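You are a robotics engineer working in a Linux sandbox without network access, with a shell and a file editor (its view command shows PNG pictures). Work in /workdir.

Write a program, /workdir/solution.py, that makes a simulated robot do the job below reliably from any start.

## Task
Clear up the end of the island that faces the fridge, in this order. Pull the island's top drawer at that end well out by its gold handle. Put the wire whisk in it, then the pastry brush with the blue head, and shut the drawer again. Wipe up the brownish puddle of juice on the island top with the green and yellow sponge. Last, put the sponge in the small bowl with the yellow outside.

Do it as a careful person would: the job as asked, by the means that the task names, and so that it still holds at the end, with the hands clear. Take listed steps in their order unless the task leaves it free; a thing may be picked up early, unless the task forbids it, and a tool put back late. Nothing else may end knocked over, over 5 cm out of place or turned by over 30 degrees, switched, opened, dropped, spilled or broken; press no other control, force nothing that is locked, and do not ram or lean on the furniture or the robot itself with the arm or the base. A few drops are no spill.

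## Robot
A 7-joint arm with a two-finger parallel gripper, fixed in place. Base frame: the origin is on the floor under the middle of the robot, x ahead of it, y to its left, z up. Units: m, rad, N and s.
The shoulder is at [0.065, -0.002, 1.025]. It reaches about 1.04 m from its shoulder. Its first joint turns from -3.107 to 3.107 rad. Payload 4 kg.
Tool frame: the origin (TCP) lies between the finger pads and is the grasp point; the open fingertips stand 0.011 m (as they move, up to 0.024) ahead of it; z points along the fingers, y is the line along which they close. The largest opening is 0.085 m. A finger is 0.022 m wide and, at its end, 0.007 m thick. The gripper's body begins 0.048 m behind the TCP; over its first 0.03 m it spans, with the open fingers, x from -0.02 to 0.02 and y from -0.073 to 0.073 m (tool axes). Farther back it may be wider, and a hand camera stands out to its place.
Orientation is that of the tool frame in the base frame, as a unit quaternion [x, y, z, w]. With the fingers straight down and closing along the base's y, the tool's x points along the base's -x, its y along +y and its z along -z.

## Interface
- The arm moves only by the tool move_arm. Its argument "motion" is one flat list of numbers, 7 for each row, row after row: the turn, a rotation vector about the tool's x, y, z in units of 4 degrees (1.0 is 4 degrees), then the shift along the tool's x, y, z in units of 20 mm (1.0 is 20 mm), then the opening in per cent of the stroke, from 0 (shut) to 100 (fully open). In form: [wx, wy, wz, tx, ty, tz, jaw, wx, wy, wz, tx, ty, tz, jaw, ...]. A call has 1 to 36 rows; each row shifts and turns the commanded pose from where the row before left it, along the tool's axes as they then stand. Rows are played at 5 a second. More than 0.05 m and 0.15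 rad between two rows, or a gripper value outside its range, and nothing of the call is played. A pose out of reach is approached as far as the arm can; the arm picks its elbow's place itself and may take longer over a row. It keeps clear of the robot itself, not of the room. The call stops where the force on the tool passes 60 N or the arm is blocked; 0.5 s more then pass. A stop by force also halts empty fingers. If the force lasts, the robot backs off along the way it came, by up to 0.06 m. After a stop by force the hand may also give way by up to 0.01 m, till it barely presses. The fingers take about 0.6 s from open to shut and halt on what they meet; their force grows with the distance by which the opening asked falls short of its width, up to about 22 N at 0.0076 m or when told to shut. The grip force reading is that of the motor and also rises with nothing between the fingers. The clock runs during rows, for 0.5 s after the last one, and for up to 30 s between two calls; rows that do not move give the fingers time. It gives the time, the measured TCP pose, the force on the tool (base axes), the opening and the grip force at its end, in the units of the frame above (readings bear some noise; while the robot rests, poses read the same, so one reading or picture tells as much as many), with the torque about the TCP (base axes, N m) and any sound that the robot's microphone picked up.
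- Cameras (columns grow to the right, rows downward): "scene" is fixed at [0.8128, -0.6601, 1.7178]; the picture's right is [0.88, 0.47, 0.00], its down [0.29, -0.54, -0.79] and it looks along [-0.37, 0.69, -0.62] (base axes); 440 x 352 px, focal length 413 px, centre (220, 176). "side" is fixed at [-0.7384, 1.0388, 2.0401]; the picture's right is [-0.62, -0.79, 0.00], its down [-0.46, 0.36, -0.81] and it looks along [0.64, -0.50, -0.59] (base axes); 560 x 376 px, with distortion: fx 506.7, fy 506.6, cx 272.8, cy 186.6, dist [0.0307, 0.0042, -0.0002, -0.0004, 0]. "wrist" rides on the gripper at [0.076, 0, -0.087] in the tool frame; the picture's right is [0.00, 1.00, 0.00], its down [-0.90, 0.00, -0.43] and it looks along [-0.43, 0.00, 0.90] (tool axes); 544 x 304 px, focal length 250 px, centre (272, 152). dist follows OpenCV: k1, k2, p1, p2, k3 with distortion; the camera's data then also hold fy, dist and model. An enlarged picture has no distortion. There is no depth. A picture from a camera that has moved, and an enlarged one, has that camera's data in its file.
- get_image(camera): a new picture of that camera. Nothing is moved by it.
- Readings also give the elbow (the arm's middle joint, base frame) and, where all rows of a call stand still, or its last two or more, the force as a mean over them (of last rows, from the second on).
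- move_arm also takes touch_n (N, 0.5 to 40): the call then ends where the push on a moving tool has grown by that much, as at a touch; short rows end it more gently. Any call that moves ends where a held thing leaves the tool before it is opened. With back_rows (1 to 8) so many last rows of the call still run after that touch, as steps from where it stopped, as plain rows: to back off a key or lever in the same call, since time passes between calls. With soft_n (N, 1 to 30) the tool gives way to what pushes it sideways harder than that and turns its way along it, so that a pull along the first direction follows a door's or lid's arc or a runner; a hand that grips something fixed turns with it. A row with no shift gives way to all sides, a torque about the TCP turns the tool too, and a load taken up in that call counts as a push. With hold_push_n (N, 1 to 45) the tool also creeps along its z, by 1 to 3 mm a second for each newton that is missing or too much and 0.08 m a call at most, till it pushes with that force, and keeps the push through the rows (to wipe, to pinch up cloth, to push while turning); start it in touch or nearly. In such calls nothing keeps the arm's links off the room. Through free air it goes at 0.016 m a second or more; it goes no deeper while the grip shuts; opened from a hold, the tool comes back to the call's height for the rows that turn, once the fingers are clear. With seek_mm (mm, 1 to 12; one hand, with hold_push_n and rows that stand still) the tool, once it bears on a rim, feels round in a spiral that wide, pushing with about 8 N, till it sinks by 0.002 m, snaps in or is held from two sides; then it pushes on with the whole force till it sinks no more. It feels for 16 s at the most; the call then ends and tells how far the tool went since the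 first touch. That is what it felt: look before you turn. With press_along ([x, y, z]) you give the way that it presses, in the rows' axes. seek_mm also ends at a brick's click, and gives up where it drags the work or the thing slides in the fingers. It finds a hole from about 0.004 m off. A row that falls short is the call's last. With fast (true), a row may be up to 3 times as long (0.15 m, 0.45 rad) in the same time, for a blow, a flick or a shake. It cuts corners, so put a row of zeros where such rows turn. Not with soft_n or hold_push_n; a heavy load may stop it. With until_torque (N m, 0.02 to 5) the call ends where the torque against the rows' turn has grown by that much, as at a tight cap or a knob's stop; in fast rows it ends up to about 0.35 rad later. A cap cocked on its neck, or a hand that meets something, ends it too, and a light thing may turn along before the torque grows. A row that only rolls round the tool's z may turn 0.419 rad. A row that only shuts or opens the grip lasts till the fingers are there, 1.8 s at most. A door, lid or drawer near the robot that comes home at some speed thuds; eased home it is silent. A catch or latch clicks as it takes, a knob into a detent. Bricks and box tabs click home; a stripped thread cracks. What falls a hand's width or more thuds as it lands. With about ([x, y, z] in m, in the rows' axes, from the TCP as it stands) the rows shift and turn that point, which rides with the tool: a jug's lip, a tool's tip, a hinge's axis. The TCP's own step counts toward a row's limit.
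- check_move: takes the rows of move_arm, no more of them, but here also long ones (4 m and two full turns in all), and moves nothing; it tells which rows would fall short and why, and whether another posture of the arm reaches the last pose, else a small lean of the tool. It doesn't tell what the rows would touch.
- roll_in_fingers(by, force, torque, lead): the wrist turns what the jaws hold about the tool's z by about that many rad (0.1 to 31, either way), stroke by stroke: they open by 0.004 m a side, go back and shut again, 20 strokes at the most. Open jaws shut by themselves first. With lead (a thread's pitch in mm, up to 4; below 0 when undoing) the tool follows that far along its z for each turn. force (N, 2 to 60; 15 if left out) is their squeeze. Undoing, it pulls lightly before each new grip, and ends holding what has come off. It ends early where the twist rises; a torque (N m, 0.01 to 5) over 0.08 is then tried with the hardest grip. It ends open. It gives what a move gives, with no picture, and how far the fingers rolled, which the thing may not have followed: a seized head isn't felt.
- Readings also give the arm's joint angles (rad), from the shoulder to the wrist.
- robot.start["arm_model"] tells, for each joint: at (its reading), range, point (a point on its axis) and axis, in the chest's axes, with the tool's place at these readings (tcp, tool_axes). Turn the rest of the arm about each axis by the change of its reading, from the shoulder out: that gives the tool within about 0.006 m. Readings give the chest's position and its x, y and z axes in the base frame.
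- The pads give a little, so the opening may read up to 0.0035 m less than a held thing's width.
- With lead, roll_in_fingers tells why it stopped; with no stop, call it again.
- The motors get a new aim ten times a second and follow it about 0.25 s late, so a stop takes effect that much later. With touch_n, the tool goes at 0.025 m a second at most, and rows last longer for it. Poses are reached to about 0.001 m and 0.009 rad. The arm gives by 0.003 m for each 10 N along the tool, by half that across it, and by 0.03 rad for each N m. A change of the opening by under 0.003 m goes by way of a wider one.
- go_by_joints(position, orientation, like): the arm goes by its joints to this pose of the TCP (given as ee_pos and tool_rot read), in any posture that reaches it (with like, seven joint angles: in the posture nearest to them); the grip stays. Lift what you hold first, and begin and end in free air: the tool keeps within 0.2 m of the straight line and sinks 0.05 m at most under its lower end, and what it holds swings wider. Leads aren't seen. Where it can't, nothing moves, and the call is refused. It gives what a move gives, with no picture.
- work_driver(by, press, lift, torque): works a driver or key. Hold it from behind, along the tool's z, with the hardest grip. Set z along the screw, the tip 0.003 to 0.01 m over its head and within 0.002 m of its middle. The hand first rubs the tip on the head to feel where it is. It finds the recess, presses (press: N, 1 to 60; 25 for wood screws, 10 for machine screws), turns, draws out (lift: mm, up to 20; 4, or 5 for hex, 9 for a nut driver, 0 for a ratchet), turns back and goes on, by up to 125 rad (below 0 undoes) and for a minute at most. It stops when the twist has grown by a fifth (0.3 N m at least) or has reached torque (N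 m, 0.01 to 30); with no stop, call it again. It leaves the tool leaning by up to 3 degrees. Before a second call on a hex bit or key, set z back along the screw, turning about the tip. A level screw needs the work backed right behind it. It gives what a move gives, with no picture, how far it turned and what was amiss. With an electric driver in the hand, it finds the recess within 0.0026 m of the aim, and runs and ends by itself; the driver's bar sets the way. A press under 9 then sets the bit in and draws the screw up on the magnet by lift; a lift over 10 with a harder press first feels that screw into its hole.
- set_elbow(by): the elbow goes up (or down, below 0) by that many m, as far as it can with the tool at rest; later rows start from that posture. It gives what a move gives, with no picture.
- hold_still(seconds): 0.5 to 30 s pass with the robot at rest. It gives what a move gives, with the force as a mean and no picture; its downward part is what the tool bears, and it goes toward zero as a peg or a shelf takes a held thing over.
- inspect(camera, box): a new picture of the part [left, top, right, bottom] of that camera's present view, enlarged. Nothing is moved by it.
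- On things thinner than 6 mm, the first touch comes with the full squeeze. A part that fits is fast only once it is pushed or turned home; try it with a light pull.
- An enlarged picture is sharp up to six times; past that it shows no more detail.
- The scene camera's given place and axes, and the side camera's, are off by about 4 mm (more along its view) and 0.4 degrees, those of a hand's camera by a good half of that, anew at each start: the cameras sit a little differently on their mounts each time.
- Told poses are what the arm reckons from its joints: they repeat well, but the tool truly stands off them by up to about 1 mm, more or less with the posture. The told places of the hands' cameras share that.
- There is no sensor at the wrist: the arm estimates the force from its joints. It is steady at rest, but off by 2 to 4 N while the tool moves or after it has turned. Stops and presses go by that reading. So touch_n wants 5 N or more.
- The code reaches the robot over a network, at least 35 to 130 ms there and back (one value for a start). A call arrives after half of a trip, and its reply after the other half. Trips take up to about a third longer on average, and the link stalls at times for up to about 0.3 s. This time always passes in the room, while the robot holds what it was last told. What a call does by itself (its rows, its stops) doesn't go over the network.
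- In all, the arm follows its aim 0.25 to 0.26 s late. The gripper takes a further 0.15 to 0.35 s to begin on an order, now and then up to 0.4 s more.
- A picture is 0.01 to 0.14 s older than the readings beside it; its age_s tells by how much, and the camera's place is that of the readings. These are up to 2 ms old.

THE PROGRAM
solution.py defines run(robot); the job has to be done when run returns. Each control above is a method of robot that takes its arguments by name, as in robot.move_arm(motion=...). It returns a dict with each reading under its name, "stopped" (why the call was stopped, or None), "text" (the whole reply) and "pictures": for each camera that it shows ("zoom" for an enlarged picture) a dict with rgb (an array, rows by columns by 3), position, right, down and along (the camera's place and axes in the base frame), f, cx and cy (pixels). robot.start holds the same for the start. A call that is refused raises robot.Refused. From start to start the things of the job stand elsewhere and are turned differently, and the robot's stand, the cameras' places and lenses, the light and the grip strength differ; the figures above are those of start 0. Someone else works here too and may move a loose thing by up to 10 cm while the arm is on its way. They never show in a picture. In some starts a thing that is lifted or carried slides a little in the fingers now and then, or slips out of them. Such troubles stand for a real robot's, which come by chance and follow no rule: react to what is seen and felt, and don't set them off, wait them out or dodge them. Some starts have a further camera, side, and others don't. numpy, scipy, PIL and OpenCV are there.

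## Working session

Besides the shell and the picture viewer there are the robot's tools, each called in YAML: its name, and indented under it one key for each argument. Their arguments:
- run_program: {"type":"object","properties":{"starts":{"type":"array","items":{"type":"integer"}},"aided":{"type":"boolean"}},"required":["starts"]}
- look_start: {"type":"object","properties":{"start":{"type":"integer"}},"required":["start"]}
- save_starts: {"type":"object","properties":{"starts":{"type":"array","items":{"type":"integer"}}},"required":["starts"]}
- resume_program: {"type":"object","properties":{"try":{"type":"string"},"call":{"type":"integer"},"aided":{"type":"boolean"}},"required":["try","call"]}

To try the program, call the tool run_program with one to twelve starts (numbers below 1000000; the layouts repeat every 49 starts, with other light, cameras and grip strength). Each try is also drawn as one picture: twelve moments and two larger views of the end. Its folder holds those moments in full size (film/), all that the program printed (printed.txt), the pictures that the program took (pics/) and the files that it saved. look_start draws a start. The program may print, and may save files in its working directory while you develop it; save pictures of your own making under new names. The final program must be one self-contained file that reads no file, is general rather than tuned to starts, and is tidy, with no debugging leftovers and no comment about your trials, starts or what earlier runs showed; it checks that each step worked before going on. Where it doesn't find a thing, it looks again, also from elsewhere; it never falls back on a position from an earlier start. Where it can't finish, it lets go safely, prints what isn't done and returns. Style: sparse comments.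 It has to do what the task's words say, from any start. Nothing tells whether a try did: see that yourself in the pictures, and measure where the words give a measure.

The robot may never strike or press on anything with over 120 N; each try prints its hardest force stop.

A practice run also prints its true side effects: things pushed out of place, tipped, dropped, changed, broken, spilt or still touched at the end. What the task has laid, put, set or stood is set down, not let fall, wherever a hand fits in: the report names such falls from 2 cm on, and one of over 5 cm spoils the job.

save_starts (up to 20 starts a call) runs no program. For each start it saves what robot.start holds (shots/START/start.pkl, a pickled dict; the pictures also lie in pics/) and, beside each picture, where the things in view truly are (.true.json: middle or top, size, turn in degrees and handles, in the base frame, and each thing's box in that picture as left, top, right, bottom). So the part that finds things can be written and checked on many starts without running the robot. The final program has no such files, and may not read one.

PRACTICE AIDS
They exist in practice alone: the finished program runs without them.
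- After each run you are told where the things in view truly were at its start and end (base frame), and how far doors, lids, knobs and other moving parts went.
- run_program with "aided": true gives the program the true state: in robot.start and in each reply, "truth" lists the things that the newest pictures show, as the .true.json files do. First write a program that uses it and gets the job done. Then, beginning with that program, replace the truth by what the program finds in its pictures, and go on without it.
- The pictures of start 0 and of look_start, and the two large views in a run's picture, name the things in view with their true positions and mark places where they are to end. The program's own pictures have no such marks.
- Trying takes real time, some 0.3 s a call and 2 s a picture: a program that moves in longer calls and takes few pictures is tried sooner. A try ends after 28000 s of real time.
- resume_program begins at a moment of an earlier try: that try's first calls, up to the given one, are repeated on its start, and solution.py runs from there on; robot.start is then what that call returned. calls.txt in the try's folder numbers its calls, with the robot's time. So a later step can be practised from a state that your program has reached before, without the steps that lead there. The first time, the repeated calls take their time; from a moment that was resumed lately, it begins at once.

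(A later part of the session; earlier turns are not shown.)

run_program:
  starts: [1205,1206,1207,1208,1209,1210,1211,1212,1213,1214,1215,1216]

```text
start 1205: the program ran to its end; ended at 309 s after 133 calls; force stops 0; side effects: none; picture: runs/060_start1205/film.png
truly, at the start (base frame, m): left top drawer middle [0.722, 0.132, 0.766], slid to 0.0 (shut 0.0, open 0.46); whisk middle [0.551, 0.504, 0.937], turned 48.0 degrees; pastry brush middle [0.51, 0.307, 0.916], turned 53.0 degrees; sponge middle [0.626, 0.155, 0.926]; cereal bowl middle [0.765, 0.487, 0.944], turned -138.0 degrees
truly, at the end (base frame, m): left top drawer middle [0.722, 0.132, 0.766], slid to 0.0 (shut 0.0, open 0.46); whisk middle [0.539, 0.214, 0.769], turned 135.0 degrees; pastry brush middle [0.637, 0.086, 0.748], turned -44.0 degrees; sponge middle [0.768, 0.489, 0.951]; cereal bowl middle [0.765, 0.487, 0.944], turned -138.0 degrees; apple middle [0.868, 0.675, 0.955], turned -45.0 degrees; serving bowl middle [0.898, 0.658, 0.96], turned -45.0 degrees; orange middle [0.936, 0.65, 0.956], turned -6.0 degrees; water jug middle [1.075, 0.481, 1.015], turned -105.0 degrees; lemon middle [1.039, 0.333, 0.938], turned -45.0 degrees
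truly, parts that move: left top drawer slides from 0 (shut) to 460 (open) mm: 0 at the start, 0 to 197 on the way, 0 at the end; kitchen scale tare button slides from 0 (shut) to 2 (open) mm: -0 at the start, -0 to -0 on the way, -0 at the end; right pantry door turns from 0 (shut) to 105 (open) degrees: 0 at the start, 0 to 0 on the way, 0 at the end; left pantry door turns from 0 (shut) to 95 (open) degrees: 0 at the start, 0 to 0 on the way, 0 at the end
All done.

start 1206: the program ran to its end; ended at 335 s after 148 calls; force stops 0; side effects: none; picture: runs/060_start1206/film.png
truly, at the start (base frame, m): left top drawer middle [0.793, -0.151, 0.766], slid to 0.0 (shut 0.0, open 0.46); whisk middle [0.696, 0.209, 0.937], turned 135.0 degrees; pastry brush middle [0.486, -0.07, 0.916], turned -92.0 degrees; sponge middle [0.626, -0.155, 0.926]; cereal bowl middle [0.927, 0.086, 0.944], turned 151.0 degrees
truly, at the end (base frame, m): left top drawer middle [0.793, -0.151, 0.766], slid to 0.0 (shut 0.0, open 0.46); whisk middle [0.789, 0.009, 0.769], turned 136.0 degrees; pastry brush middle [0.677, -0.174, 0.748], turned -45.0 degrees; sponge middle [0.931, 0.084, 0.951]; cereal bowl middle [0.928, 0.083, 0.944], turned 156.0 degrees; lemon middle [1.11, 0.05, 0.938], turned -45.0 degrees; serving bowl middle [0.969, 0.375, 0.96], turned -45.0 degrees; apple middle [0.939, 0.392, 0.955], turned -45.0 degrees; orange middle [1.007, 0.367, 0.956], turned -6.0 degrees; water jug middle [1.145, 0.198, 1.015], turned -105.0 degrees; kitchen scale middle [1.089, -0.141, 0.919], turned -45.0 degrees
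truly, parts that move: left top drawer slides from 0 (shut) to 460 (open) mm: 0 at the start, 0 to 400 on the way, 0 at the end; left pantry door turns from 0 (shut) to 95 (open) degrees: 0 at the start, 0 to 0 on the way, 0 at the end; right pantry door turns from 0 (shut) to 105 (open) degrees: 0 at the start, 0 to 0 on the way, 0 at the end; kitchen scale tare button slides from 0 (shut) to 2 (open) mm: -0 at the start, -0 to -0 on the way, -0 at the end; dial turns from 0 (shut) to 355 (open) degrees: 0 at the start, 0 to 0 on the way, 0 at the end
All done.

start 1207: the program ran to its end; ended at 282 s after 123 calls; force stops 0; side effects: none; picture: runs/060_start1207/film.png
truly, at the start (base frame, m): left top drawer middle [0.722, -0.009, 0.766], slid to 0.0 (shut 0.0, open 0.46); whisk middle [0.549, 0.298, 0.937], turned -152.0 degrees; pastry brush middle [0.438, 0.127, 0.916], turned -45.0 degrees; sponge middle [0.415, 0.056, 0.926]; cereal bowl middle [0.795, 0.291, 0.944], turned -140.0 degrees
truly, at the end (base frame, m): left top drawer middle [0.722, -0.009, 0.766], slid to 0.0 (shut 0.0, open 0.46); whisk middle [0.625, 0.004, 0.769], turned 136.0 degrees; pastry brush middle [0.637, -0.057, 0.748], turned -45.0 degrees; sponge middle [0.797, 0.29, 0.95]; cereal bowl middle [0.795, 0.291, 0.944], turned -140.0 degrees; apple middle [0.868, 0.534, 0.955], turned -45.0 degrees; serving bowl middle [0.898, 0.517, 0.96], turned -45.0 degrees; orange middle [0.936, 0.509, 0.956], turned -6.0 degrees; lemon middle [1.039, 0.191, 0.938], turned -45.0 degrees; water jug middle [1.075, 0.34, 1.015], turned -105.0 degrees
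truly, parts that move: left top drawer slides from 0 (shut) to 460 (open) mm: 0 at the start, 0 to 197.1 on the way, 0 at the end; kitchen scale tare button slides from 0 (shut) to 2 (open) mm: -0 at the start, -0 to -0 on the way, -0 at the end; left pantry door turns from 0 (shut) to 95 (open) degrees: 0 at the start, 0 to 0 on the way, 0 at the end; right pantry door turns from 0 (shut) to 105 (open) degrees: 0 at the start, 0 to 0 on the way, 0 at the end
All done.

start 1208: the program ran to its end; ended at 172 s after 82 calls; force stops 0; side effects: none; picture: runs/060_start1208/film.png
truly, at the start (base frame, m): left top drawer middle [0.652, 0.132, 0.766], slid to 0.0 (shut 0.0, open 0.46); whisk middle [0.544, 0.525, 0.937], turned 45.0 degrees; pastry brush middle [0.393, 0.177, 0.916], turned -179.0 degrees; sponge middle [0.528, 0.368, 0.926]; cereal bowl middle [0.658, 0.46, 0.944], turned 39.0 degrees
truly, at the end (base frame, m): left top drawer middle [0.652, 0.132, 0.766], slid to 0.0 (shut 0.0, open 0.46); whisk middle [0.544, 0.525, 0.937], turned 45.0 degrees; pastry brush middle [0.393, 0.177, 0.916], turned -179.0 degrees; sponge middle [0.658, 0.46, 0.95]; cereal bowl middle [0.658, 0.46, 0.944], turned 39.0 degrees; apple middle [0.797, 0.675, 0.955], turned -45.0 degrees; serving bowl middle [0.827, 0.658, 0.96], turned -45.0 degrees; orange middle [0.866, 0.65, 0.956], turned -6.0 degrees; lemon middle [0.969, 0.332, 0.938], turned -45.0 degrees
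truly, parts that move: left top drawer slides from 0 (shut) to 460 (open) mm: 0 at the start, 0 to 97.1 on the way, 0 at the end; kitchen scale tare button slides from 0 (shut) to 2 (open) mm: -0 at the start, -0 to -0 on the way, -0 at the end; right pantry door turns from 0 (shut) to 105 (open) degrees: 0 at the start, 0 to 0 on the way, 0 at the end; left pantry door turns from 0 (shut) to 95 (open) degrees: 0 at the start, 0 to 0 on the way, 0 at the end
Not done: pulling the drawer well out and putting the whisk and the brush in (it meets the robot's pedestal after 0.10 m, too little for the hand)

start 1209: the program ran to its end; ended at 119 s after 68 calls; force stops 0; side effects: sponge was laid on the spill, not wiped over it; picture: runs/060_start1209/film.png
truly, at the start (base frame, m): left top drawer middle [0.793, 0.062, 0.766], slid to 0.0 (shut 0.0, open 0.46); whisk middle [0.7, 0.46, 0.937], turned 45.0 degrees; pastry brush middle [0.646, 0.106, 0.916], turned 159.0 degrees; sponge middle [0.45, 0.219, 0.926]; cereal bowl middle [0.869, 0.307, 0.944], turned 73.0 degrees
truly, at the end (base frame, m): left top drawer middle [0.793, 0.062, 0.766], slid to 0.0 (shut 0.0, open 0.46); whisk middle [0.7, 0.46, 0.937], turned 45.0 degrees; pastry brush middle [0.646, 0.106, 0.916], turned 159.0 degrees; sponge middle [0.45, 0.219, 0.926]; cereal bowl middle [0.869, 0.307, 0.944], turned 73.0 degrees
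truly, parts that move: left top drawer slides from 0 (shut) to 460 (open) mm: 0 at the start, 0 to 0 on the way, 0 at the end
Not done: the whole job (the island's corner was not found)

start 1210: the program ran to its end; ended at 329 s after 151 calls; force stops 0; side effects: none; picture: runs/060_start1210/film.png
truly, at the start (base frame, m): left top drawer middle [0.318, 0.604, 0.766], slid to 0.0 (shut 0.0, open 0.46); whisk middle [0.029, 0.831, 0.937], turned 0.0 degrees; pastry brush middle [0.044, 0.432, 0.916], turned 170.0 degrees; sponge middle [0.065, 0.563, 0.926]; cereal bowl middle [0.277, 0.83, 0.944], turned 166.0 degrees
truly, at the end (base frame, m): left top drawer middle [0.318, 0.604, 0.766], slid to 0.0 (shut 0.0, open 0.46); whisk middle [0.254, 0.548, 0.767], turned 2.0 degrees; pastry brush middle [0.244, 0.504, 0.748], turned 180.0 degrees; sponge middle [0.276, 0.836, 0.951]; cereal bowl middle [0.277, 0.83, 0.944], turned 166.0 degrees; lemon middle [0.4, 0.97, 0.938], turned 0.0 degrees; kitchen scale middle [0.52, 0.82, 0.919], turned 0.0 degrees; kitchen scale tare button middle [0.575, 0.734, 0.929], slid to -0.0 (shut 0.0, open 0.002); water jug middle [0.32, 1.1, 1.015], turned -60.0 degrees; serving bowl middle [0.07, 1.1, 0.96], turned 0.0 degrees
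truly, parts that move: left top drawer slides from 0 (shut) to 460 (open) mm: 0 at the start, 0 to 182.5 on the way, 0 at the end; kitchen scale tare button slides from 0 (shut) to 2 (open) mm: -0 at the start, -0 to -0 on the way, -0 at the end; right pantry door turns from 0 (shut) to 105 (open) degrees: 0 at the start, 0 to 0 on the way, 0 at the end; left pantry door turns from 0 (shut) to 95 (open) degrees: 0 at the start, 0 to 0 on the way, 0 at the end; dial turns from 0 (shut) to 355 (open) degrees: 0 at the start, 0 to 0 on the way, 0 at the end
Trying again: the brush does not go into the drawer.
All done.

start 1211: the program ran to its end; ended at 281 s after 131 calls; force stops 0; side effects: none; picture: runs/060_start1211/film.png
truly, at the start (base frame, m): left top drawer middle [0.652, 0.273, 0.766], slid to 0.0 (shut 0.0, open 0.46); whisk middle [0.559, 0.672, 0.937], turned 45.0 degrees; pastry brush middle [0.474, 0.3, 0.916], turned -47.0 degrees; sponge middle [0.346, 0.443, 0.926]; cereal bowl middle [0.669, 0.57, 0.944], turned 84.0 degrees
truly, at the end (base frame, m): left top drawer middle [0.652, 0.273, 0.766], slid to 0.0 (shut 0.0, open 0.46); whisk middle [0.507, 0.294, 0.767], turned 138.0 degrees; pastry brush middle [0.584, 0.197, 0.753], turned -46.0 degrees; sponge middle [0.672, 0.572, 0.951]; cereal bowl middle [0.669, 0.57, 0.944], turned 84.0 degrees; apple middle [0.797, 0.816, 0.955], turned -45.0 degrees; serving bowl middle [0.827, 0.799, 0.96], turned -45.0 degrees; lemon middle [0.969, 0.474, 0.938], turned -45.0 degrees; orange middle [0.866, 0.791, 0.956], turned -6.0 degrees
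truly, parts that move: left top drawer slides from 0 (shut) to 460 (open) mm: 0 at the start, 0 to 181.8 on the way, 0 at the end; kitchen scale tare button slides from 0 (shut) to 2 (open) mm: -0 at the start, -0 to -0 on the way, -0 at the end; right pantry door turns from 0 (shut) to 105 (open) degrees: 0 at the start, 0 to 0 on the way, 0 at the end; left pantry door turns from 0 (shut) to 95 (open) degrees: 0 at the start, 0 to 0 on the way, 0 at the end
All done.

start 1212: the program ran to its end; ended at 267 s after 122 calls; force stops 0; side effects: none; picture: runs/060_start1212/film.png
truly, at the start (base frame, m): left top drawer middle [0.722, 0.061, 0.766], slid to 0.0 (shut 0.0, open 0.46); whisk middle [0.629, 0.46, 0.937], turned 45.0 degrees; pastry brush middle [0.39, 0.189, 0.916], turned 160.0 degrees; sponge middle [0.679, 0.347, 0.926]; cereal bowl middle [0.848, 0.238, 0.944], turned -142.0 degrees
truly, at the end (base frame, m): left top drawer middle [0.722, 0.061, 0.766], slid to 0.0 (shut 0.0, open 0.46); whisk middle [0.543, 0.144, 0.769], turned 135.0 degrees; pastry brush middle [0.639, 0.016, 0.748], turned -45.0 degrees; sponge middle [0.85, 0.239, 0.951]; cereal bowl middle [0.848, 0.238, 0.944], turned -142.0 degrees; lemon middle [1.039, 0.262, 0.938], turned -45.0 degrees; kitchen scale middle [1.018, 0.071, 0.919], turned -45.0 degrees; kitchen scale tare button middle [0.996, -0.029, 0.929], slid to -0.0 (shut 0.0, open 0.002); water jug middle [1.075, 0.411, 1.015], turned -105.0 degrees; serving bowl middle [0.898, 0.587, 0.96], turned -45.0 degrees
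truly, parts that move: left top drawer slides from 0 (shut) to 460 (open) mm: 0 at the start, 0 to 197.1 on the way, 0 at the end; kitchen scale tare button slides from 0 (shut) to 2 (open) mm: -0 at the start, -0 to -0 on the way, -0 at the end; right pantry door turns from 0 (shut) to 105 (open) degrees: 0 at the start, 0 to 0 on the way, 0 at the end; left pantry door turns from 0 (shut) to 95 (open) degrees: 0 at the start, 0 to 0 on the way, 0 at the end; dial turns from 0 (shut) to 355 (open) degrees: 0 at the start, 0 to 0 on the way, 0 at the end
All done.

start 1213: the program ran to its end; ended at 172 s after 80 calls; force stops 0; side effects: none; picture: runs/060_start1213/film.png
truly, at the start (base frame, m): left top drawer middle [0.652, 0.132, 0.766], slid to 0.0 (shut 0.0, open 0.46); whisk middle [0.558, 0.531, 0.937], turned 45.0 degrees; pastry brush middle [0.452, 0.164, 0.916], turned 38.0 degrees; sponge middle [0.397, 0.349, 0.926]; cereal bowl middle [0.644, 0.434, 0.944], turned 43.0 degrees
truly, at the end (base frame, m): left top drawer middle [0.652, 0.132, 0.766], slid to 0.0 (shut 0.0, open 0.46); whisk middle [0.558, 0.531, 0.937], turned 45.0 degrees; pastry brush middle [0.452, 0.164, 0.916], turned 38.0 degrees; sponge middle [0.644, 0.435, 0.95]; cereal bowl middle [0.644, 0.434, 0.944], turned 43.0 degrees; apple middle [0.797, 0.675, 0.955], turned -45.0 degrees; serving bowl middle [0.827, 0.658, 0.96], turned -45.0 degrees; orange middle [0.865, 0.65, 0.956], turned -6.0 degrees
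truly, parts that move: left top drawer slides from 0 (shut) to 460 (open) mm: 0 at the start, 0 to 97 on the way, 0 at the end; kitchen scale tare button slides from 0 (shut) to 2 (open) mm: -0 at the start, -0 to -0 on the way, -0 at the end; right pantry door turns from 0 (shut) to 105 (open) degrees: 0 at the start, 0 to 0 on the way, 0 at the end; left pantry door turns from 0 (shut) to 95 (open) degrees: 0 at the start, 0 to 0 on the way, 0 at the end
Not done: pulling the drawer well out and putting the whisk and the brush in (it meets the robot's pedestal after 0.10 m, too little for the hand)

start 1214: the program ran to its end; ended at 301 s after 128 calls; force stops 0; side effects: none; picture: runs/060_start1214/film.png
truly, at the start (base frame, m): left top drawer middle [0.793, 0.062, 0.766], slid to 0.0 (shut 0.0, open 0.46); whisk middle [0.7, 0.46, 0.937], turned 45.0 degrees; pastry brush middle [0.435, 0.26, 0.916], turned 42.0 degrees; sponge middle [0.495, 0.146, 0.926]; cereal bowl middle [0.866, 0.297, 0.944], turned 30.0 degrees
truly, at the end (base frame, m): left top drawer middle [0.793, 0.062, 0.766], slid to 0.0 (shut 0.0, open 0.46); whisk middle [0.668, 0.2, 0.769], turned 134.0 degrees; pastry brush middle [0.651, 0.063, 0.748], turned -45.0 degrees; sponge middle [0.87, 0.298, 0.951]; cereal bowl middle [0.866, 0.297, 0.944], turned 30.0 degrees; lemon middle [1.11, 0.262, 0.938], turned -45.0 degrees; serving bowl middle [0.969, 0.587, 0.96], turned -45.0 degrees; apple middle [0.939, 0.604, 0.955], turned -45.0 degrees; water jug middle [1.145, 0.411, 1.015], turned -105.0 degrees; kitchen scale middle [1.089, 0.071, 0.919], turned -45.0 degrees; orange middle [1.007, 0.579, 0.956], turned -6.0 degrees
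truly, parts that move: left top drawer slides from 0 (shut) to 460 (open) mm: 0 at the start, 0 to 297 on the way, 0 at the end; kitchen scale tare button slides from 0 (shut) to 2 (open) mm: -0 at the start, -0 to -0 on the way, -0 at the end; left pantry door turns from 0 (shut) to 95 (open) degrees: 0 at the start, 0 to 0 on the way, 0 at the end; right pantry door turns from 0 (shut) to 105 (open) degrees: 0 at the start, 0 to 0 on the way, 0 at the end
All done.

start 1215: the program ran to its end; ended at 206 s after 95 calls; force stops 0; side effects: none; picture: runs/060_start1215/film.png
truly, at the start (base frame, m): left top drawer middle [0.418, 0.504, 0.766], slid to 0.0 (shut 0.0, open 0.46); whisk middle [0.07, 0.72, 0.937], turned 90.0 degrees; pastry brush middle [0.18, 0.361, 0.916], turned 20.0 degrees; sponge middle [0.077, 0.505, 0.926]; cereal bowl middle [0.319, 0.735, 0.944], turned 58.0 degrees
truly, at the end (base frame, m): left top drawer middle [0.418, 0.504, 0.766], slid to 0.0 (shut 0.0, open 0.46); whisk middle [0.07, 0.72, 0.937], turned 90.0 degrees; pastry brush middle [0.18, 0.361, 0.916], turned 20.0 degrees; sponge middle [0.321, 0.736, 0.95]; cereal bowl middle [0.319, 0.735, 0.944], turned 58.0 degrees; lemon middle [0.5, 0.87, 0.938], turned 0.0 degrees; kitchen scale middle [0.62, 0.72, 0.919], turned 0.0 degrees; water jug middle [0.42, 1.0, 1.015], turned -60.0 degrees; serving bowl middle [0.17, 1.0, 0.96], turned 0.0 degrees; apple middle [0.137, 0.991, 0.955], turned 0.0 degrees; orange middle [0.203, 1.021, 0.956], turned 39.0 degrees; kitchen scale tare button middle [0.675, 0.634, 0.929], slid to -0.0 (shut 0.0, open 0.002)
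truly, parts that move: left top drawer slides from 0 (shut) to 460 (open) mm: 0 at the start, 0 to 82.5 on the way, 0 at the end; kitchen scale tare button slides from 0 (shut) to 2 (open) mm: -0 at the start, -0 to -0 on the way, -0 at the end; right pantry door turns from 0 (shut) to 105 (open) degrees: 0 at the start, 0 to 0 on the way, 0 at the end; left pantry door turns from 0 (shut) to 95 (open) degrees: 0 at the start, 0 to 0 on the way, 0 at the end; dial turns from 0 (shut) to 355 (open) degrees: 0 at the start, 0 to 0 on the way, 0 at the end
Not done: pulling the drawer well out and putting the whisk and the brush in (it meets the robot's pedestal after 0.08 m, too little for the hand)

start 1216: the program ran to its end; ended at 333 s after 150 calls; force stops 0; side effects: none; picture: runs/060_start1216/film.png
truly, at the start (base frame, m): left top drawer middle [0.652, 0.274, 0.766], slid to 0.0 (shut 0.0, open 0.46); whisk middle [0.53, 0.639, 0.937], turned 49.0 degrees; pastry brush middle [0.445, 0.302, 0.916], turned -142.0 degrees; sponge middle [0.347, 0.446, 0.926]; cereal bowl middle [0.707, 0.594, 0.944], turned -45.0 degrees
truly, at the end (base frame, m): left top drawer middle [0.652, 0.274, 0.766], slid to 0.0 (shut 0.0, open 0.46); whisk middle [0.546, 0.282, 0.769], turned 139.0 degrees; pastry brush middle [0.585, 0.198, 0.748], turned -45.0 degrees; sponge middle [0.707, 0.595, 0.95]; cereal bowl middle [0.707, 0.594, 0.944], turned -45.0 degrees; apple middle [0.797, 0.816, 0.955], turned -45.0 degrees; serving bowl middle [0.827, 0.799, 0.96], turned -45.0 degrees; lemon middle [0.969, 0.474, 0.938], turned -45.0 degrees; orange middle [0.865, 0.791, 0.956], turned -6.0 degrees; water jug middle [1.004, 0.623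, 1.015], turned -105.0 degrees
truly, parts that move: left top drawer slides from 0 (shut) to 460 (open) mm: 0 at the start, 0 to 181.7 on the way, 0 at the end; kitchen scale tare button slides from 0 (shut) to 2 (open) mm: -0 at the start, -0 to -0 on the way, -0 at the end; right pantry door turns from 0 (shut) to 105 (open) degrees: 0 at the start, 0 to 0 on the way, 0 at the end; left pantry door turns from 0 (shut) to 95 (open) degrees: 0 at the start, 0 to 0 on the way, 0 at the end; dial turns from 0 (shut) to 355 (open) degrees: 0 at the start, 0 to 0 on the way, 0 at the end
All done.
```

View /workdir/runs/060_start1209/film.png

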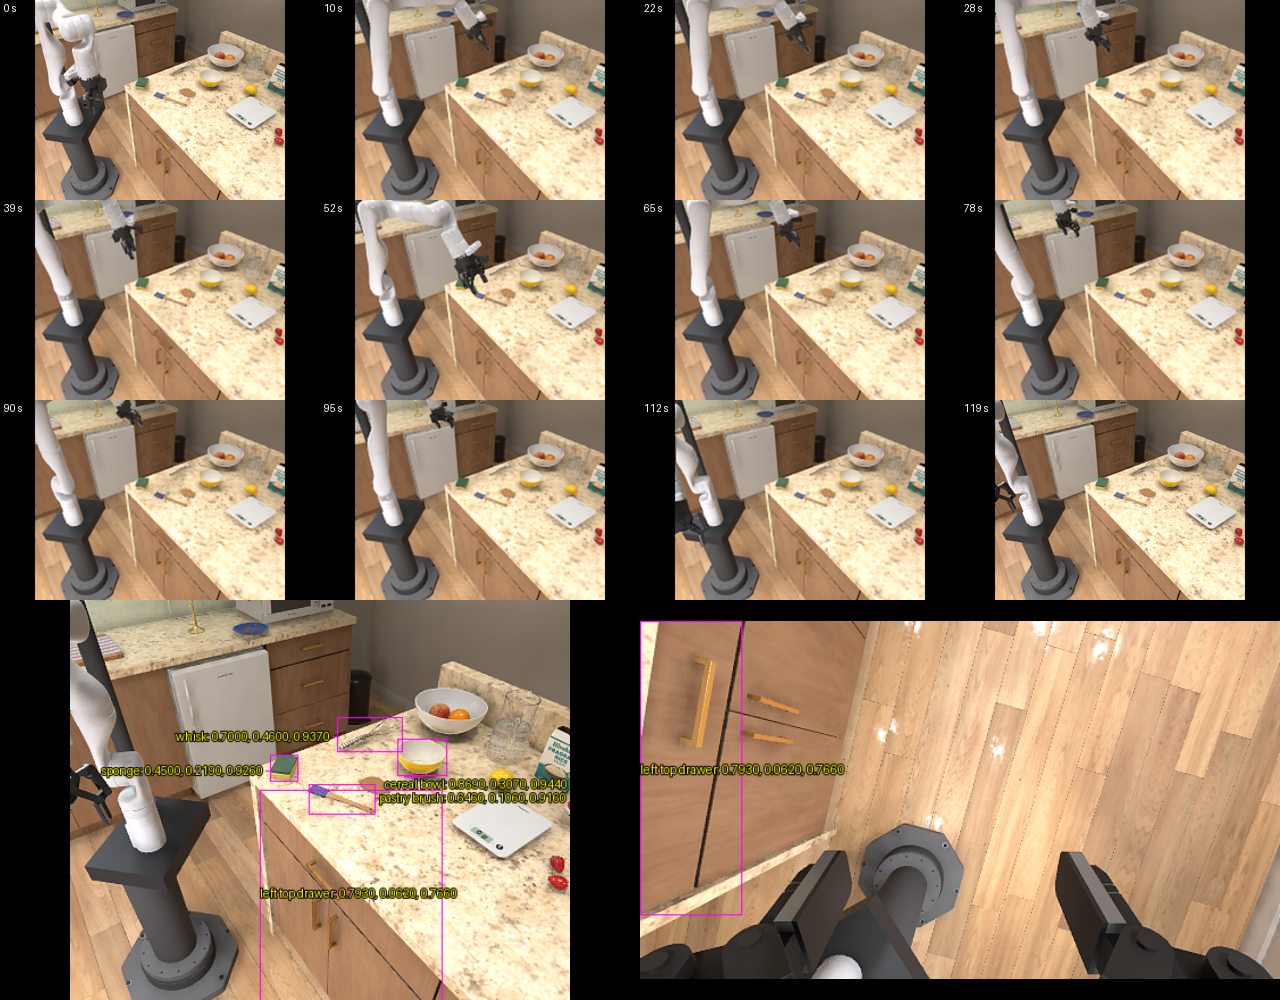

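```bash
cd /workdir; ls runs/060_start1209 runs/060_start1209/pics | head -120; cat runs/060_start1209/calls.txt | head -80; grep -n "corner" solution.py
```

```text
runs/060_start1209:
calls.txt
film
film.png
pics
printed.txt
solution.py

runs/060_start1209/pics:
000_scene.json
000_scene.png
000_side.json
000_side.png
000_wrist.json
000_wrist.png
007_wrist.json
007_wrist.png
010_wrist.json
010_wrist.png
014_wrist.json
014_wrist.png
017_wrist.json
017_wrist.png
020_wrist.json
020_wrist.png
024_wrist.json
024_wrist.png
027_wrist.json
027_wrist.png
031_wrist.json
031_wrist.png
033_wrist.json
033_wrist.png
040_wrist.json
040_wrist.png
043_wrist.json
043_wrist.png
047_wrist.json
047_wrist.png
051_wrist.json
051_wrist.png
062_wrist.json
062_wrist.png
074_wrist.json
074_wrist.png
080_wrist.json
080_wrist.png
083_wrist.json
083_wrist.png
087_wrist.json
087_wrist.png
1 3.9 s move_arm
2 5.2 s go_by_joints
3 9.0 s move_arm
4 10.2 s go_by_joints
5 10.3 s get_image
6 12.7 s move_arm
7 14.0 s go_by_joints
8 14.1 s get_image
9 16.3 s move_arm
10 18.2 s go_by_joints
11 18.3 s get_image
12 22.4 s move_arm
13 22.4 s get_image
14 24.6 s move_arm
15 26.1 s go_by_joints
16 26.1 s get_image
17 28.4 s move_arm
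18 29.8 s go_by_joints
19 29.9 s get_image
20 33.9 s move_arm
21 34.0 s get_image
22 37.0 s move_arm
23 39.5 s go_by_joints
24 39.5 s get_image
25 41.8 s move_arm
26 41.9 s get_image
27 46.4 s move_arm
28 48.2 s go_by_joints
29 50.4 s move_arm
30 52.1 s go_by_joints
31 52.2 s get_image
32 54.8 s move_arm
33 56.2 s go_by_joints
34 56.2 s get_image
35 58.6 s move_arm
36 59.8 s go_by_joints
37 59.9 s get_image
38 65.0 s move_arm
39 68.7 s move_arm
40 68.8 s get_image
41 72.3 s move_arm
42 73.7 s go_by_joints
43 75.0 s move_arm
44 76.8 s go_by_joints
45 78.1 s move_arm
46 79.9 s go_by_joints
47 81.2 s move_arm
48 82.9 s go_by_joints
49 82.9 s get_image
50 84.5 s move_arm
51 86.6 s go_by_joints
52 88.1 s move_arm
53 90.0 s go_by_joints
54 92.1 s move_arm
55 95.5 s go_by_joints
56 97.0 s move_arm
57 99.0 s go_by_joints
58 99.1 s get_image
59 106.0 s move_arm
60 107.1 s go_by_joints
61 111.6 s move_arm
62 111.7 s get_image
63 114.1 s move_arm
64 114.9 s go_by_joints
65 115.0 s get_image
66 118.0 s move_arm
67 119.4 s go_by_joints
68 119.4 s get_image
299:        corners = [start]
301:            k = next(k for k in range(len(path) - 1, -1, -1) if k == 0 or free(corners[-1], path[k]))
302:            corners.append(path[k])
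304:        return corners
317:        corners = self.route(goal, boxes, 0.035) or self.route(goal, boxes, 0.018)
318:        if corners is None:
320:        for a, b in zip(corners, corners[1:]):
396:        corners = CORNERS[:, None] @ balls.axes.T
397:        self.open = self.open & ~self.outline((balls.centres + (balls.radii[:, None] + 0.002) * corners).reshape(-1, 3))
515:def rough_corner(views, centre, stand):
516:    """The right-angled corner, turned to the robot, that best holds the stone: its place and the front's direction."""
555:    """The top's corner; u runs along the side with the drawers, v from that side into the island."""
556:    corner: np.ndarray
563:        self.top = self.corner[2]
566:        return self.corner + self.axes @ [u, v, z]
569:        return (points - self.corner) @ self.axes
576:        return Box(low, high, self.corner, self.axes)
579:def fit_edges(views, corner, u):
581:    on_front, u, front = sharpest_line(views, corner, u, 0.55, 0.07, np.cross(UP, u))
582:    on_end, v, end = sharpest_line(views, corner, np.cross(UP, u), 0.4, 0.05, u)
1155:            rough = rough_corner(views, at_height(centre, top_height(views, centre)), shoulder)
1160:            raise Trouble("the island's corner was not found")
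1167:        self.island = Island(at_height(self.island.corner, centre[2]), self.island.u)
1169:        self.island = fit_edges(views, self.island.corner, self.island.u) or self.island
1414:        """Lay the thing down again, turned and nearer to the corner, so that it can be taken another way."""
1514:            axes, corners = self.facing(hold, centre, yaw), []
1520:                corners += [(lane, end, -depth) for end in (ys.min() - overrun, ys.max() + overrun)[::(-1) ** k]]
1521:            strokes = [hold.pose(centre + axes @ corner, axes) for corner in corners]
```

```bash
cd /workdir; sed -n 335,600p solution.py
```

```text
def camera_pose(target, along, distance, picture_up):
    """Tool pose that shows the target a little above the middle of the hand camera's picture."""
    rot = frame(along, picture_up) @ turn([0, 1, 0], CAMERA_TILT - 6)
    return target - unit(along) * distance - rot @ CAMERA_AT, rot


# ---------------------------------------------------------------- pictures

class Grid:
    """A raster of points on a plane."""

    def __init__(self, centre, half, step, across=(1.0, 0.0, 0.0), along=None):
        self.centre, self.step = np.array(centre, float), step
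        self.across = np.array(across, float)
        self.along = np.cross(UP, across) if along is None else along
        self.half = np.round(np.broadcast_to(half, 2) / step).astype(int)
        self.x, self.y = np.meshgrid(*[np.arange(-n, n + 1) * step for n in self.half])
        self.points = self.centre + self.x[..., None] * self.across + self.y[..., None] * self.along

    def place(self, column, row):
        return self.centre + self.step * ((column - self.half[0]) * self.across + (row - self.half[1]) * self.along)


class View:
    """A picture with its camera."""

    def __init__(self, picture):
        self.rgb = np.ascontiguousarray(picture["rgb"])
        self.position = np.array(picture["position"], float)
        self.axes = np.array([picture["right"], picture["down"], picture["along"]], float)
        self.focal = np.array([picture["f"], picture.get("fy", picture["f"])])
        self.middle = np.array([picture["cx"], picture["cy"]]) - 0.5
        self.barrel = picture["dist"][0] if "dist" in picture else 0.0
        self.open = np.ones(self.rgb.shape[:2], np.uint8)

    def project(self, points):
        local = (points - self.position) @ self.axes.T
        flat = np.clip(local[..., :2] / np.maximum(local[..., 2:], 1e-4), -20, 20)
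        return flat * (1 + self.barrel * np.minimum((flat ** 2).sum(-1, keepdims=True), 2)) * self.focal + self.middle

    def rays(self, pixels):
        flat = (np.asarray(pixels, float) - self.middle) / self.focal
        return flat / (1 + self.barrel * (flat ** 2).sum(-1, keepdims=True)) @ self.axes[:2] + self.axes[2]

    def onto(self, pixels, z):
        rays = self.rays(pixels)
        return self.position + rays * (z - self.position[2]) / np.minimum(rays[..., 2:], -1e-3)

    def mounted(self, offset):
        """This view with its camera shifted and turned along its own axes."""
        other = copy.copy(self)
        other.position = self.position + offset[:3] @ self.axes
        other.axes = Rotation.from_rotvec(offset[3:]).as_matrix() @ self.axes
        return other

    def outline(self, points):
        return cv2.fillConvexPoly(np.zeros_like(self.open), cv2.convexHull(self.project(points).astype(np.int32)), 1)

    def hide(self, balls):
        corners = CORNERS[:, None] @ balls.axes.T
        self.open = self.open & ~self.outline((balls.centres + (balls.radii[:, None] + 0.002) * corners).reshape(-1, 3))

    def hide_fingers(self, p, rot, width):
        balls = hand_balls(width)
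        for side in (1, -1):
            self.hide(Balls(balls[(balls[:, 2] > -0.098) & (side * balls[:, 1] > 0)], p, rot))
        return self

    def sample(self, points, image=None):
        """The picture's values at a raster of points, and which of these are in sight."""
        at = self.project(points).astype(np.float32)
        image = (self.rgb if image is None else image).astype(np.float32)
        return (cv2.remap(image, at, None, cv2.INTER_LINEAR, borderMode=cv2.BORDER_REPLICATE),
                cv2.remap(self.open, at, None, cv2.INTER_NEAREST) > 0)


def blur(image, sigma):
    return cv2.GaussianBlur(np.asarray(image, np.float32), (0, 0), sigma)


def tones(rgb):
    """Logarithms of brightness, of red over green and of green over blue."""
    r, g, b = np.moveaxis(np.log(np.asarray(rgb, np.float32) + 8), -1, 0)
    return g, r - g, g - b


def blobs(mask, least):
    labels, count = ndimage.label(mask, np.ones((3, 3)))
    sizes = np.bincount(labels.ravel(), minlength=count + 1)[1:]
    return [labels == k + 1 for k in np.argsort(-sizes) if sizes[k] >= least]


def morph(mask, operation, size):
    kernel = cv2.getStructuringElement(cv2.MORPH_ELLIPSE, (size, size))
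    return cv2.morphologyEx(mask.astype(np.uint8), operation, kernel) > 0


class Colours:
    """A picture's tones, measured against those of its ground."""

    def __init__(self, rgb, ground=True):
        own = tones(rgb)
        ground = ground & (own[1] > -0.2)
        self.ground = [np.median(tone[ground]) if ground.any() else 0 for tone in own]
        self.light, self.red, self.yellow = (tone - usual for tone, usual in zip(own, self.ground))
        self.green = (self.red < -0.24) & (self.yellow > -0.12)
        self.blue = (blur(self.yellow, 0.8) < -0.3) & (self.red < -0.04) & (self.light > -1.5)
        self.bright_yellow = (self.yellow > 0.45) & (np.abs(self.red - 0.04) < 0.2) & (self.light > -1.1)
        self.plain = ~morph(self.blue | self.green, cv2.MORPH_DILATE, 5)

    def greyness(self):
        return np.clip((-self.yellow - 0.02) / np.clip(0.55 * self.ground[2], 0.05, 0.2), 0, 1) * self.plain

    def steeliness(self):
        """Steel is grey where it shines and dark where it does not."""
        dark = np.clip((-self.light - 0.3) / 0.3, 0, 1) * (self.plain & (self.red < 0.08))
        return np.minimum(self.greyness() + dark / 2, 1)

    def woodenness(self):
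        """Stone whose red is at the camera's limit reads less red than it is."""
        lost = max(0, 0.12 - self.ground[1]) * (self.ground[0] + self.ground[1] > np.log(255))
        return np.clip((self.red - lost) / 0.13, 0, 2.2)

    def sponginess(self):
        return self.green | ((self.yellow > 0.22) & (self.red < 0.04) & ~self.bright_yellow)


# ---------------------------------------------------------------- the island

def agreement(views, grid):
    """Per point, how alike the views' fine patterns are, summed over their pairs, and the number of pairs."""
    details = []
    for view in views:
        grey, seen = view.sample(grid.points, blur(view.rgb.mean(2), 0.8))
        detail = blur(grey, 0.7) - blur(grey, 2.5)
        details.append((detail / np.sqrt(blur(detail ** 2, 3) + 1.5), seen, view.position))
    total, pairs = np.zeros(grid.x.shape), np.zeros(grid.x.shape)
    for (a, seen_a, eye_a), (b, seen_b, eye_b) in itertools.combinations(details, 2):
        if np.linalg.norm(eye_a - eye_b) > 0.08:
            total += a * b * (seen_a & seen_b)
            pairs += seen_a & seen_b
    return total, pairs


def top_height(views, centre):
    """The height at which the stone's pattern is the same in all views."""
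    best = centre[2]
    for span, step in ((0.12, 0.006), (0.006, 0.001)):
        heights = best + np.arange(-span, span + step / 2, step)
        best = max(heights, key=lambda z: agreement(views, Grid(at_height(centre, z), 0.25, 0.003))[0].sum())
    return best


def mount_offset(views, centre):
    """How the hand camera sits on its mount, from specks of the stone seen in several views."""
    grid, matches = Grid(centre, 0.3, 0.0015), []
    for pair in itertools.combinations(views, 2):
        total, pairs = agreement(pair, Grid(centre, 0.3, 0.003))
        stone = ndimage.binary_erosion((pairs > 0) & (blur(total, 5) > 0.1), iterations=4).astype(np.uint8)
        greys = [view.sample(grid.points)[0].mean(2) for view in pair]
        a, b = (np.clip(128 + 400 * (blur(g, 1) / (blur(g, 7) + 1) - 1), 0, 255).astype(np.uint8) for g in greys)
        specks = cv2.goodFeaturesToTrack(a, 200, 0.01, 10, mask=cv2.resize(stone, a.shape[::-1]))
        if specks is not None:
            found, good, _ = cv2.calcOpticalFlowPyrLK(a, b, specks, None, winSize=(17, 17), maxLevel=1)
            good = good.ravel() > 0
            matches.append([(view, view.project(grid.place(at[good, :, 0], at[good, :, 1])))
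                            for view, at in zip(pair, (specks, found))])
    play = np.array([0.0025] * 3 + [0.004] * 3)

    def misfit(x):
        gaps = [np.subtract(*[view.mounted(x * play).onto(pixels, centre[2])[:, :2] for view, pixels in match])
                for match in matches]
        return np.concatenate([0.2 * x] + [gap.ravel() / 0.004 for gap in gaps])

    x = optimize.least_squares(misfit, np.zeros(6), loss="soft_l1", f_scale=0.1).x
    return x * play if np.abs(x).max() < 4 else np.zeros(6)


def rough_corner(views, centre, stand):
    """The right-angled corner, turned to the robot, that best holds the stone: its place and the front's direction."""
    grid = Grid(centre, 0.55, 0.003)
    total, pairs = agreement(views, grid)
    vote = blur((total - 0.25 * pairs) / np.maximum(pairs, 1), 1.5)[::2, ::2]
    points, best = grid.points[::2, ::2].reshape(-1, 3) - centre, (0, None, None)
    bins = np.arange(-0.8, 0.8, 0.005)
    for degrees in range(-70, 71):
        u = turn(UP, degrees - 45) @ unit(level(centre - stand))
        v = np.cross(UP, u)
        votes = np.histogram2d(points @ u, points @ v, [bins, bins], weights=vote.ravel())[0]
        held = votes[::-1, ::-1].cumsum(0).cumsum(1)[::-1, ::-1]
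        i, j = np.unravel_index(held.argmax(), held.shape)
        if held[i, j] > best[0]:
            best = held[i, j], centre + u * (bins[i] + 0.012) + v * (bins[j] + 0.012), u
    return best[1:] if best[0] > 300 else None


def sharpest_line(views, start, along, length, play, inward):
    """The straight edge next to a level line: a point on it, its direction and its strength."""
    grid = Grid(start + along * length / 2, (length / 2, play + 0.004), 0.001, along, inward)
    steps, seen_by = np.zeros(grid.x.shape), np.zeros(grid.x.shape)
    for view in views:
        rgb, seen = view.sample(grid.points)
        seen = ndimage.binary_erosion(seen, iterations=3, border_value=1)
        light, red, yellow = (np.gradient(cv2.GaussianBlur(t, (0, 0), 8, sigmaY=1), axis=0) for t in tones(rgb))
        weight = seen * (1.0 if (view.position - start) @ inward > 0 else 0.15)
        steps += weight * np.sqrt(np.sqrt(light ** 2 + 9 * red ** 2 + 2 * yellow ** 2))
        seen_by += weight
    steps -= seen_by * steps.sum() / max(seen_by.sum(), 1)
    columns = np.arange(0, steps.shape[1], 4)
    ends = np.array(list(itertools.product(np.arange(4, steps.shape[0] - 4, 0.5), repeat=2)))
    rows = ends[:, :1] + (ends[:, 1:] - ends[:, :1]) * columns / columns[-1]
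    score = ndimage.map_coordinates(steps, [rows, np.broadcast_to(columns, rows.shape)], order=1).mean(1)
    a, b = grid.place(0, ends[score.argmax(), 0]), grid.place(columns[-1], ends[score.argmax(), 1])
    return a, unit(b - a), score.max()


@dataclass
class Island:
    """The top's corner; u runs along the side with the drawers, v from that side into the island."""
    corner: np.ndarray
    u: np.ndarray
    size: tuple = (3.0, 1.0)

    def __post_init__(self):
        self.v = np.cross(UP, self.u)
        self.axes = np.c_[self.u, self.v, UP]
        self.top = self.corner[2]

    def point(self, u, v, z=0.0):
        return self.corner + self.axes @ [u, v, z]

    def local(self, points):
        return (points - self.corner) @ self.axes

    def holds(self, points, margin=0.0):
        at = self.local(points)[..., :2]
        return ((at > margin) & (at < np.subtract(self.size, margin))).all(-1)

    def box(self, low, high):
        return Box(low, high, self.corner, self.axes)


def fit_edges(views, corner, u):
    """The island whose two edges run next to this guess, or None."""
    on_front, u, front = sharpest_line(views, corner, u, 0.55, 0.07, np.cross(UP, u))
    on_end, v, end = sharpest_line(views, corner, np.cross(UP, u), 0.4, 0.05, u)
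    if min(front, end) < 0.12 or abs(u @ v) > 0.04:
        return None
    return Island(on_front + u * ((on_end + 0.15 * v - on_front) @ u), u)


# ---------------------------------------------------------------- finding the things

USUAL_TOP = 0.9
SPONGE_SIZE = np.array([0.09, 0.06, 0.032])
BOWL_RADIUS, BOWL_HEIGHT = 0.075, 0.068


@dataclass
class Sighting:
    """Where a thing lies on a surface; a utensil's axis points from its handle to its head."""
    place: np.ndarray
    axis: np.ndarray
    score: float = 1.0
```

```bash
cd /workdir; sed -n 1085,1200p solution.py; cd dev; ls; cat uv.py; python3 uv.py 4 0.7 060_start1209 0 90 2>&1 | tail -3
```

```text
        return view.hide_fingers(self.arm.p, self.arm.rot, self.arm.width)

    def look_from(self, poses, costs):
        self.arm.opening = STROKE
        self.arm.begin([[pose] for pose in poses], costs, self.surroundings(), 400 // len(poses))
        return self.picture()

    def look(self, target, distance, heading=0, slant=0):
        """A picture of a place on the top, as nearly from this heading and slant as the arm allows."""
        out, poses, costs = unit(level(target - self.arm.chain.shoulder)), [], []
        for lean, yaw in itertools.product((-24, -12, 0, 12, 24, 36), range(-120, 121, 30)):
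            poses.append(camera_pose(target, turn(np.cross(out, UP), lean) @ -UP, distance, turn(UP, yaw) @ out))
            costs.append(abs(lean - slant) / 30 + abs(yaw - heading) / 120)
        return self.look_from(poses, costs)

    @staticmethod
    def tour(look, stations):
        """Pictures from those stations that the arm can get to."""
        for station in stations:
            with contextlib.suppress(Trouble):
                yield look(*station)

    def search(self, find, near=None, distance=0.36):
        """Look at the place where a thing was, then all over the island's end, till find gives something."""
        stations = [] if near is None else [(near, distance, 0, 0), (near, distance + 0.07, 70, 20)]
        for distance, swing, slant in ((0.42, 0, 10), (0.34, 50, 24)):
            stations += [(self.island.point(u, v), distance, heading + swing, slant)
                         for u, v, heading in ((0.13, 0.44, -40), (0.42, 0.42, 0), (0.45, 0.15, 30), (0.15, 0.13, 0))]
        return next((found for found in map(find, self.tour(self.look, stations)) if found is not None), None)

    def spot(self, thing, view):
        """Find the thing in the view, and note where its neighbours now are."""
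        for other in self.sighted.keys() - {thing}:
            self.sighted[other] = other.find(view, self.island) or self.sighted[other]
        self.follow_bowl(view)
        return thing.find(view, self.island)

    def follow_bowl(self, view):
        """Tells whether the view shows the bowl near its last place."""
        rim = None if self.bowl is None else next(find_rims(view, self.island, self.bowl, 0.2), None)
        if rim:
            self.bowl = rim.place
        return bool(rim)

    def locate(self, thing):
        """Where the thing lies now, from a picture that has it well in the middle."""
        sight = self.sighted.pop(thing, None)
        for _ in range(3):
            near = sight and sight.place + sight.axis * thing.middle
            sight = self.search(lambda view: self.spot(thing, view), near)
            if sight is None:
                return None
            self.sighted[thing] = sight
            if near is not None and np.linalg.norm(sight.place + sight.axis * thing.middle - near) < 0.06:
                break
        return sight

    def find_bowl(self, view):
        return next((rim.place for rim in find_rims(view, self.island)
                     if rim.score > 0.5 and yellow_outside([view, *self.views], rim.place) > 0.008), None)

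    def survey(self):
        """Find the island and the things on it."""
        shoulder = self.arm.chain.shoulder
        guesses = [guess_work_place(view, shoulder) for view in self.views]
        guesses += [at_height(shoulder + turn(UP, a) @ [0.5, 0, 0], USUAL_TOP) for a in (30, -15, 75, -60)]
        for centre in (guess for guess in guesses if guess is not None):
            axes = lying(level(centre - shoulder))
            views = list(self.tour(self.look, [(centre + axes @ [0.2, 0, 0], 0.42),
                                               (centre + axes @ [-0.08, -0.15, 0], 0.42), (centre, 0.42, 30)]))
            rough = rough_corner(views, at_height(centre, top_height(views, centre)), shoulder)
            self.island = rough and fit_edges(views, *rough)
            if self.island:
                break
        else:
            raise Trouble("the island's corner was not found")
        # Two touches, since a thing may be pushed under the hand after the look.
        looks = itertools.chain(views[-1:], self.tour(self.look, [(centre, 0.42)]))
        felt = [self.feel_top(view, centre) for view in looks]
        centre = at_height(centre, min(filter(None, felt), default=self.island.top))
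        self.mount = mount_offset(views, centre)
        views = [view.mounted(self.mount) for view in views]
        self.island = Island(at_height(self.island.corner, centre[2]), self.island.u)
        views.append(self.look(self.island.point(0.3, 0.38), 0.42, slant=12))
        self.island = fit_edges(views, self.island.corner, self.island.u) or self.island
        self.views += views
        for thing in (WHISK, BRUSH, SPONGE):
            sights = [sight for view in views if (sight := thing.find(view, self.island))]
            if sights:
                self.sighted[thing] = max(sights, key=lambda sight: sight.score)
        for view in views:
            self.note_puddle(view)
        self.bowl = self.find_bowl(views[-1])
        if self.bowl is None:
            self.bowl = self.search(self.find_bowl)

    def feel_top(self, view, near):
        """The top's height by a touch on bare stone, or None where there is none in reach."""
        arm = self.arm
        for spot in bare_spots(view, self.island, near):
            rot = frame(-UP, level(spot - arm.chain.shoulder))
            touch = spot + UP * tip_reach(0)
            ranked = arm.rank([[(touch + UP * 0.09, rot), (touch, rot)]], [0], self.surroundings())
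            arm.opening = 0.0
            if not ranked or not arm.travel(ranked[0][2], self.surroundings()):
                continue
            arm.move(touch + UP * 0.06, rot)
            arm.move(touch - UP * 0.025, rot, step=0.002, touch_n=6)
            height, touched = arm.p[2] - tip_reach(0), arm.stopped
            arm.move(touch + UP * 0.09, rot)
            if touched and abs(height - spot[2]) < 0.02:
                return height
        return None

    # ------------------------------------------------------------ the drawer

cal.pkl
common.py
data.py
e1.py
e2.py
e3.py
e4.py
e5.py
e6.py
e7.py
e8.py
e9.py
ed.py
final_v5.py
final_v6.py
kin0.py
lg.sh
lib0.py
m_scene.png
m_side.png
m_wrist.png
mc.out
mc.py
mc2.py
mc3.py
mk.sh
mont.py
mos.py
p.out
pud.py
pud2.png
pv.py
r1.py
rbase.py
rfull.py
src
src_v1
src_v2
src_v3
src_v4
src_v5
src_v6
t10.py
t11.py
t12.py
t13.py
t14.py
t15.py
t16.py
t17.py
t18.py
t19.py
t2.py
t20.py
t21.py
t22.py
t23.py
t24.py
t25.py
t26.py
t27.py
t28.py
t29.py
t3.py
t30.py
t31.py
t32.py
t33.py
t34.py
t35.py
t36.py
t37.py
t38.py
t39.py
t4.py
t40.py
t41.py
t42.py
t43.py
t44.py
t45.py
t46.py
t47.py
t48.py
t49.py
t5.py
t50.py
t51.py
t6.py
t7.py
t8.py
t9.py
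tab.py
tb.sh
tr.py
uv.py
v.png
wv.py
x1.py
x2.py
x3.py
x4.py
x5.py
# uv.py ncols scale 043_1059 first last : wrist pictures (by order) of an unlogged run
from data import *
import sys
fs=sorted(glob.glob('/workdir/runs/'+sys.argv[3].replace('_','_start')+'/pics/*_wrist.png')); ims=[]; print(len(fs))
for k in range(int(sys.argv[4]),min(len(fs),int(sys.argv[5])+1)):
    p=loadpic(fs[k]); im=p['rgb'].copy(); cv2.putText(im,f"{k} {os.path.basename(fs[k])[:3]} z{p['position'][2]:.3f}",(3,16),0,.6,(255,0,0),2); ims.append(im)
sheet(ims,int(sys.argv[1]),float(sys.argv[2]))
    h=max(i.shape[0] for i in ims)+2; w=max(i.shape[1] for i in ims)+2; nr=(len(ims)+nc-1)//nc
      ~~~^^^^^^^^^^^^^^^^^^^^^^^^^
ValueError: max() iterable argument is empty
```

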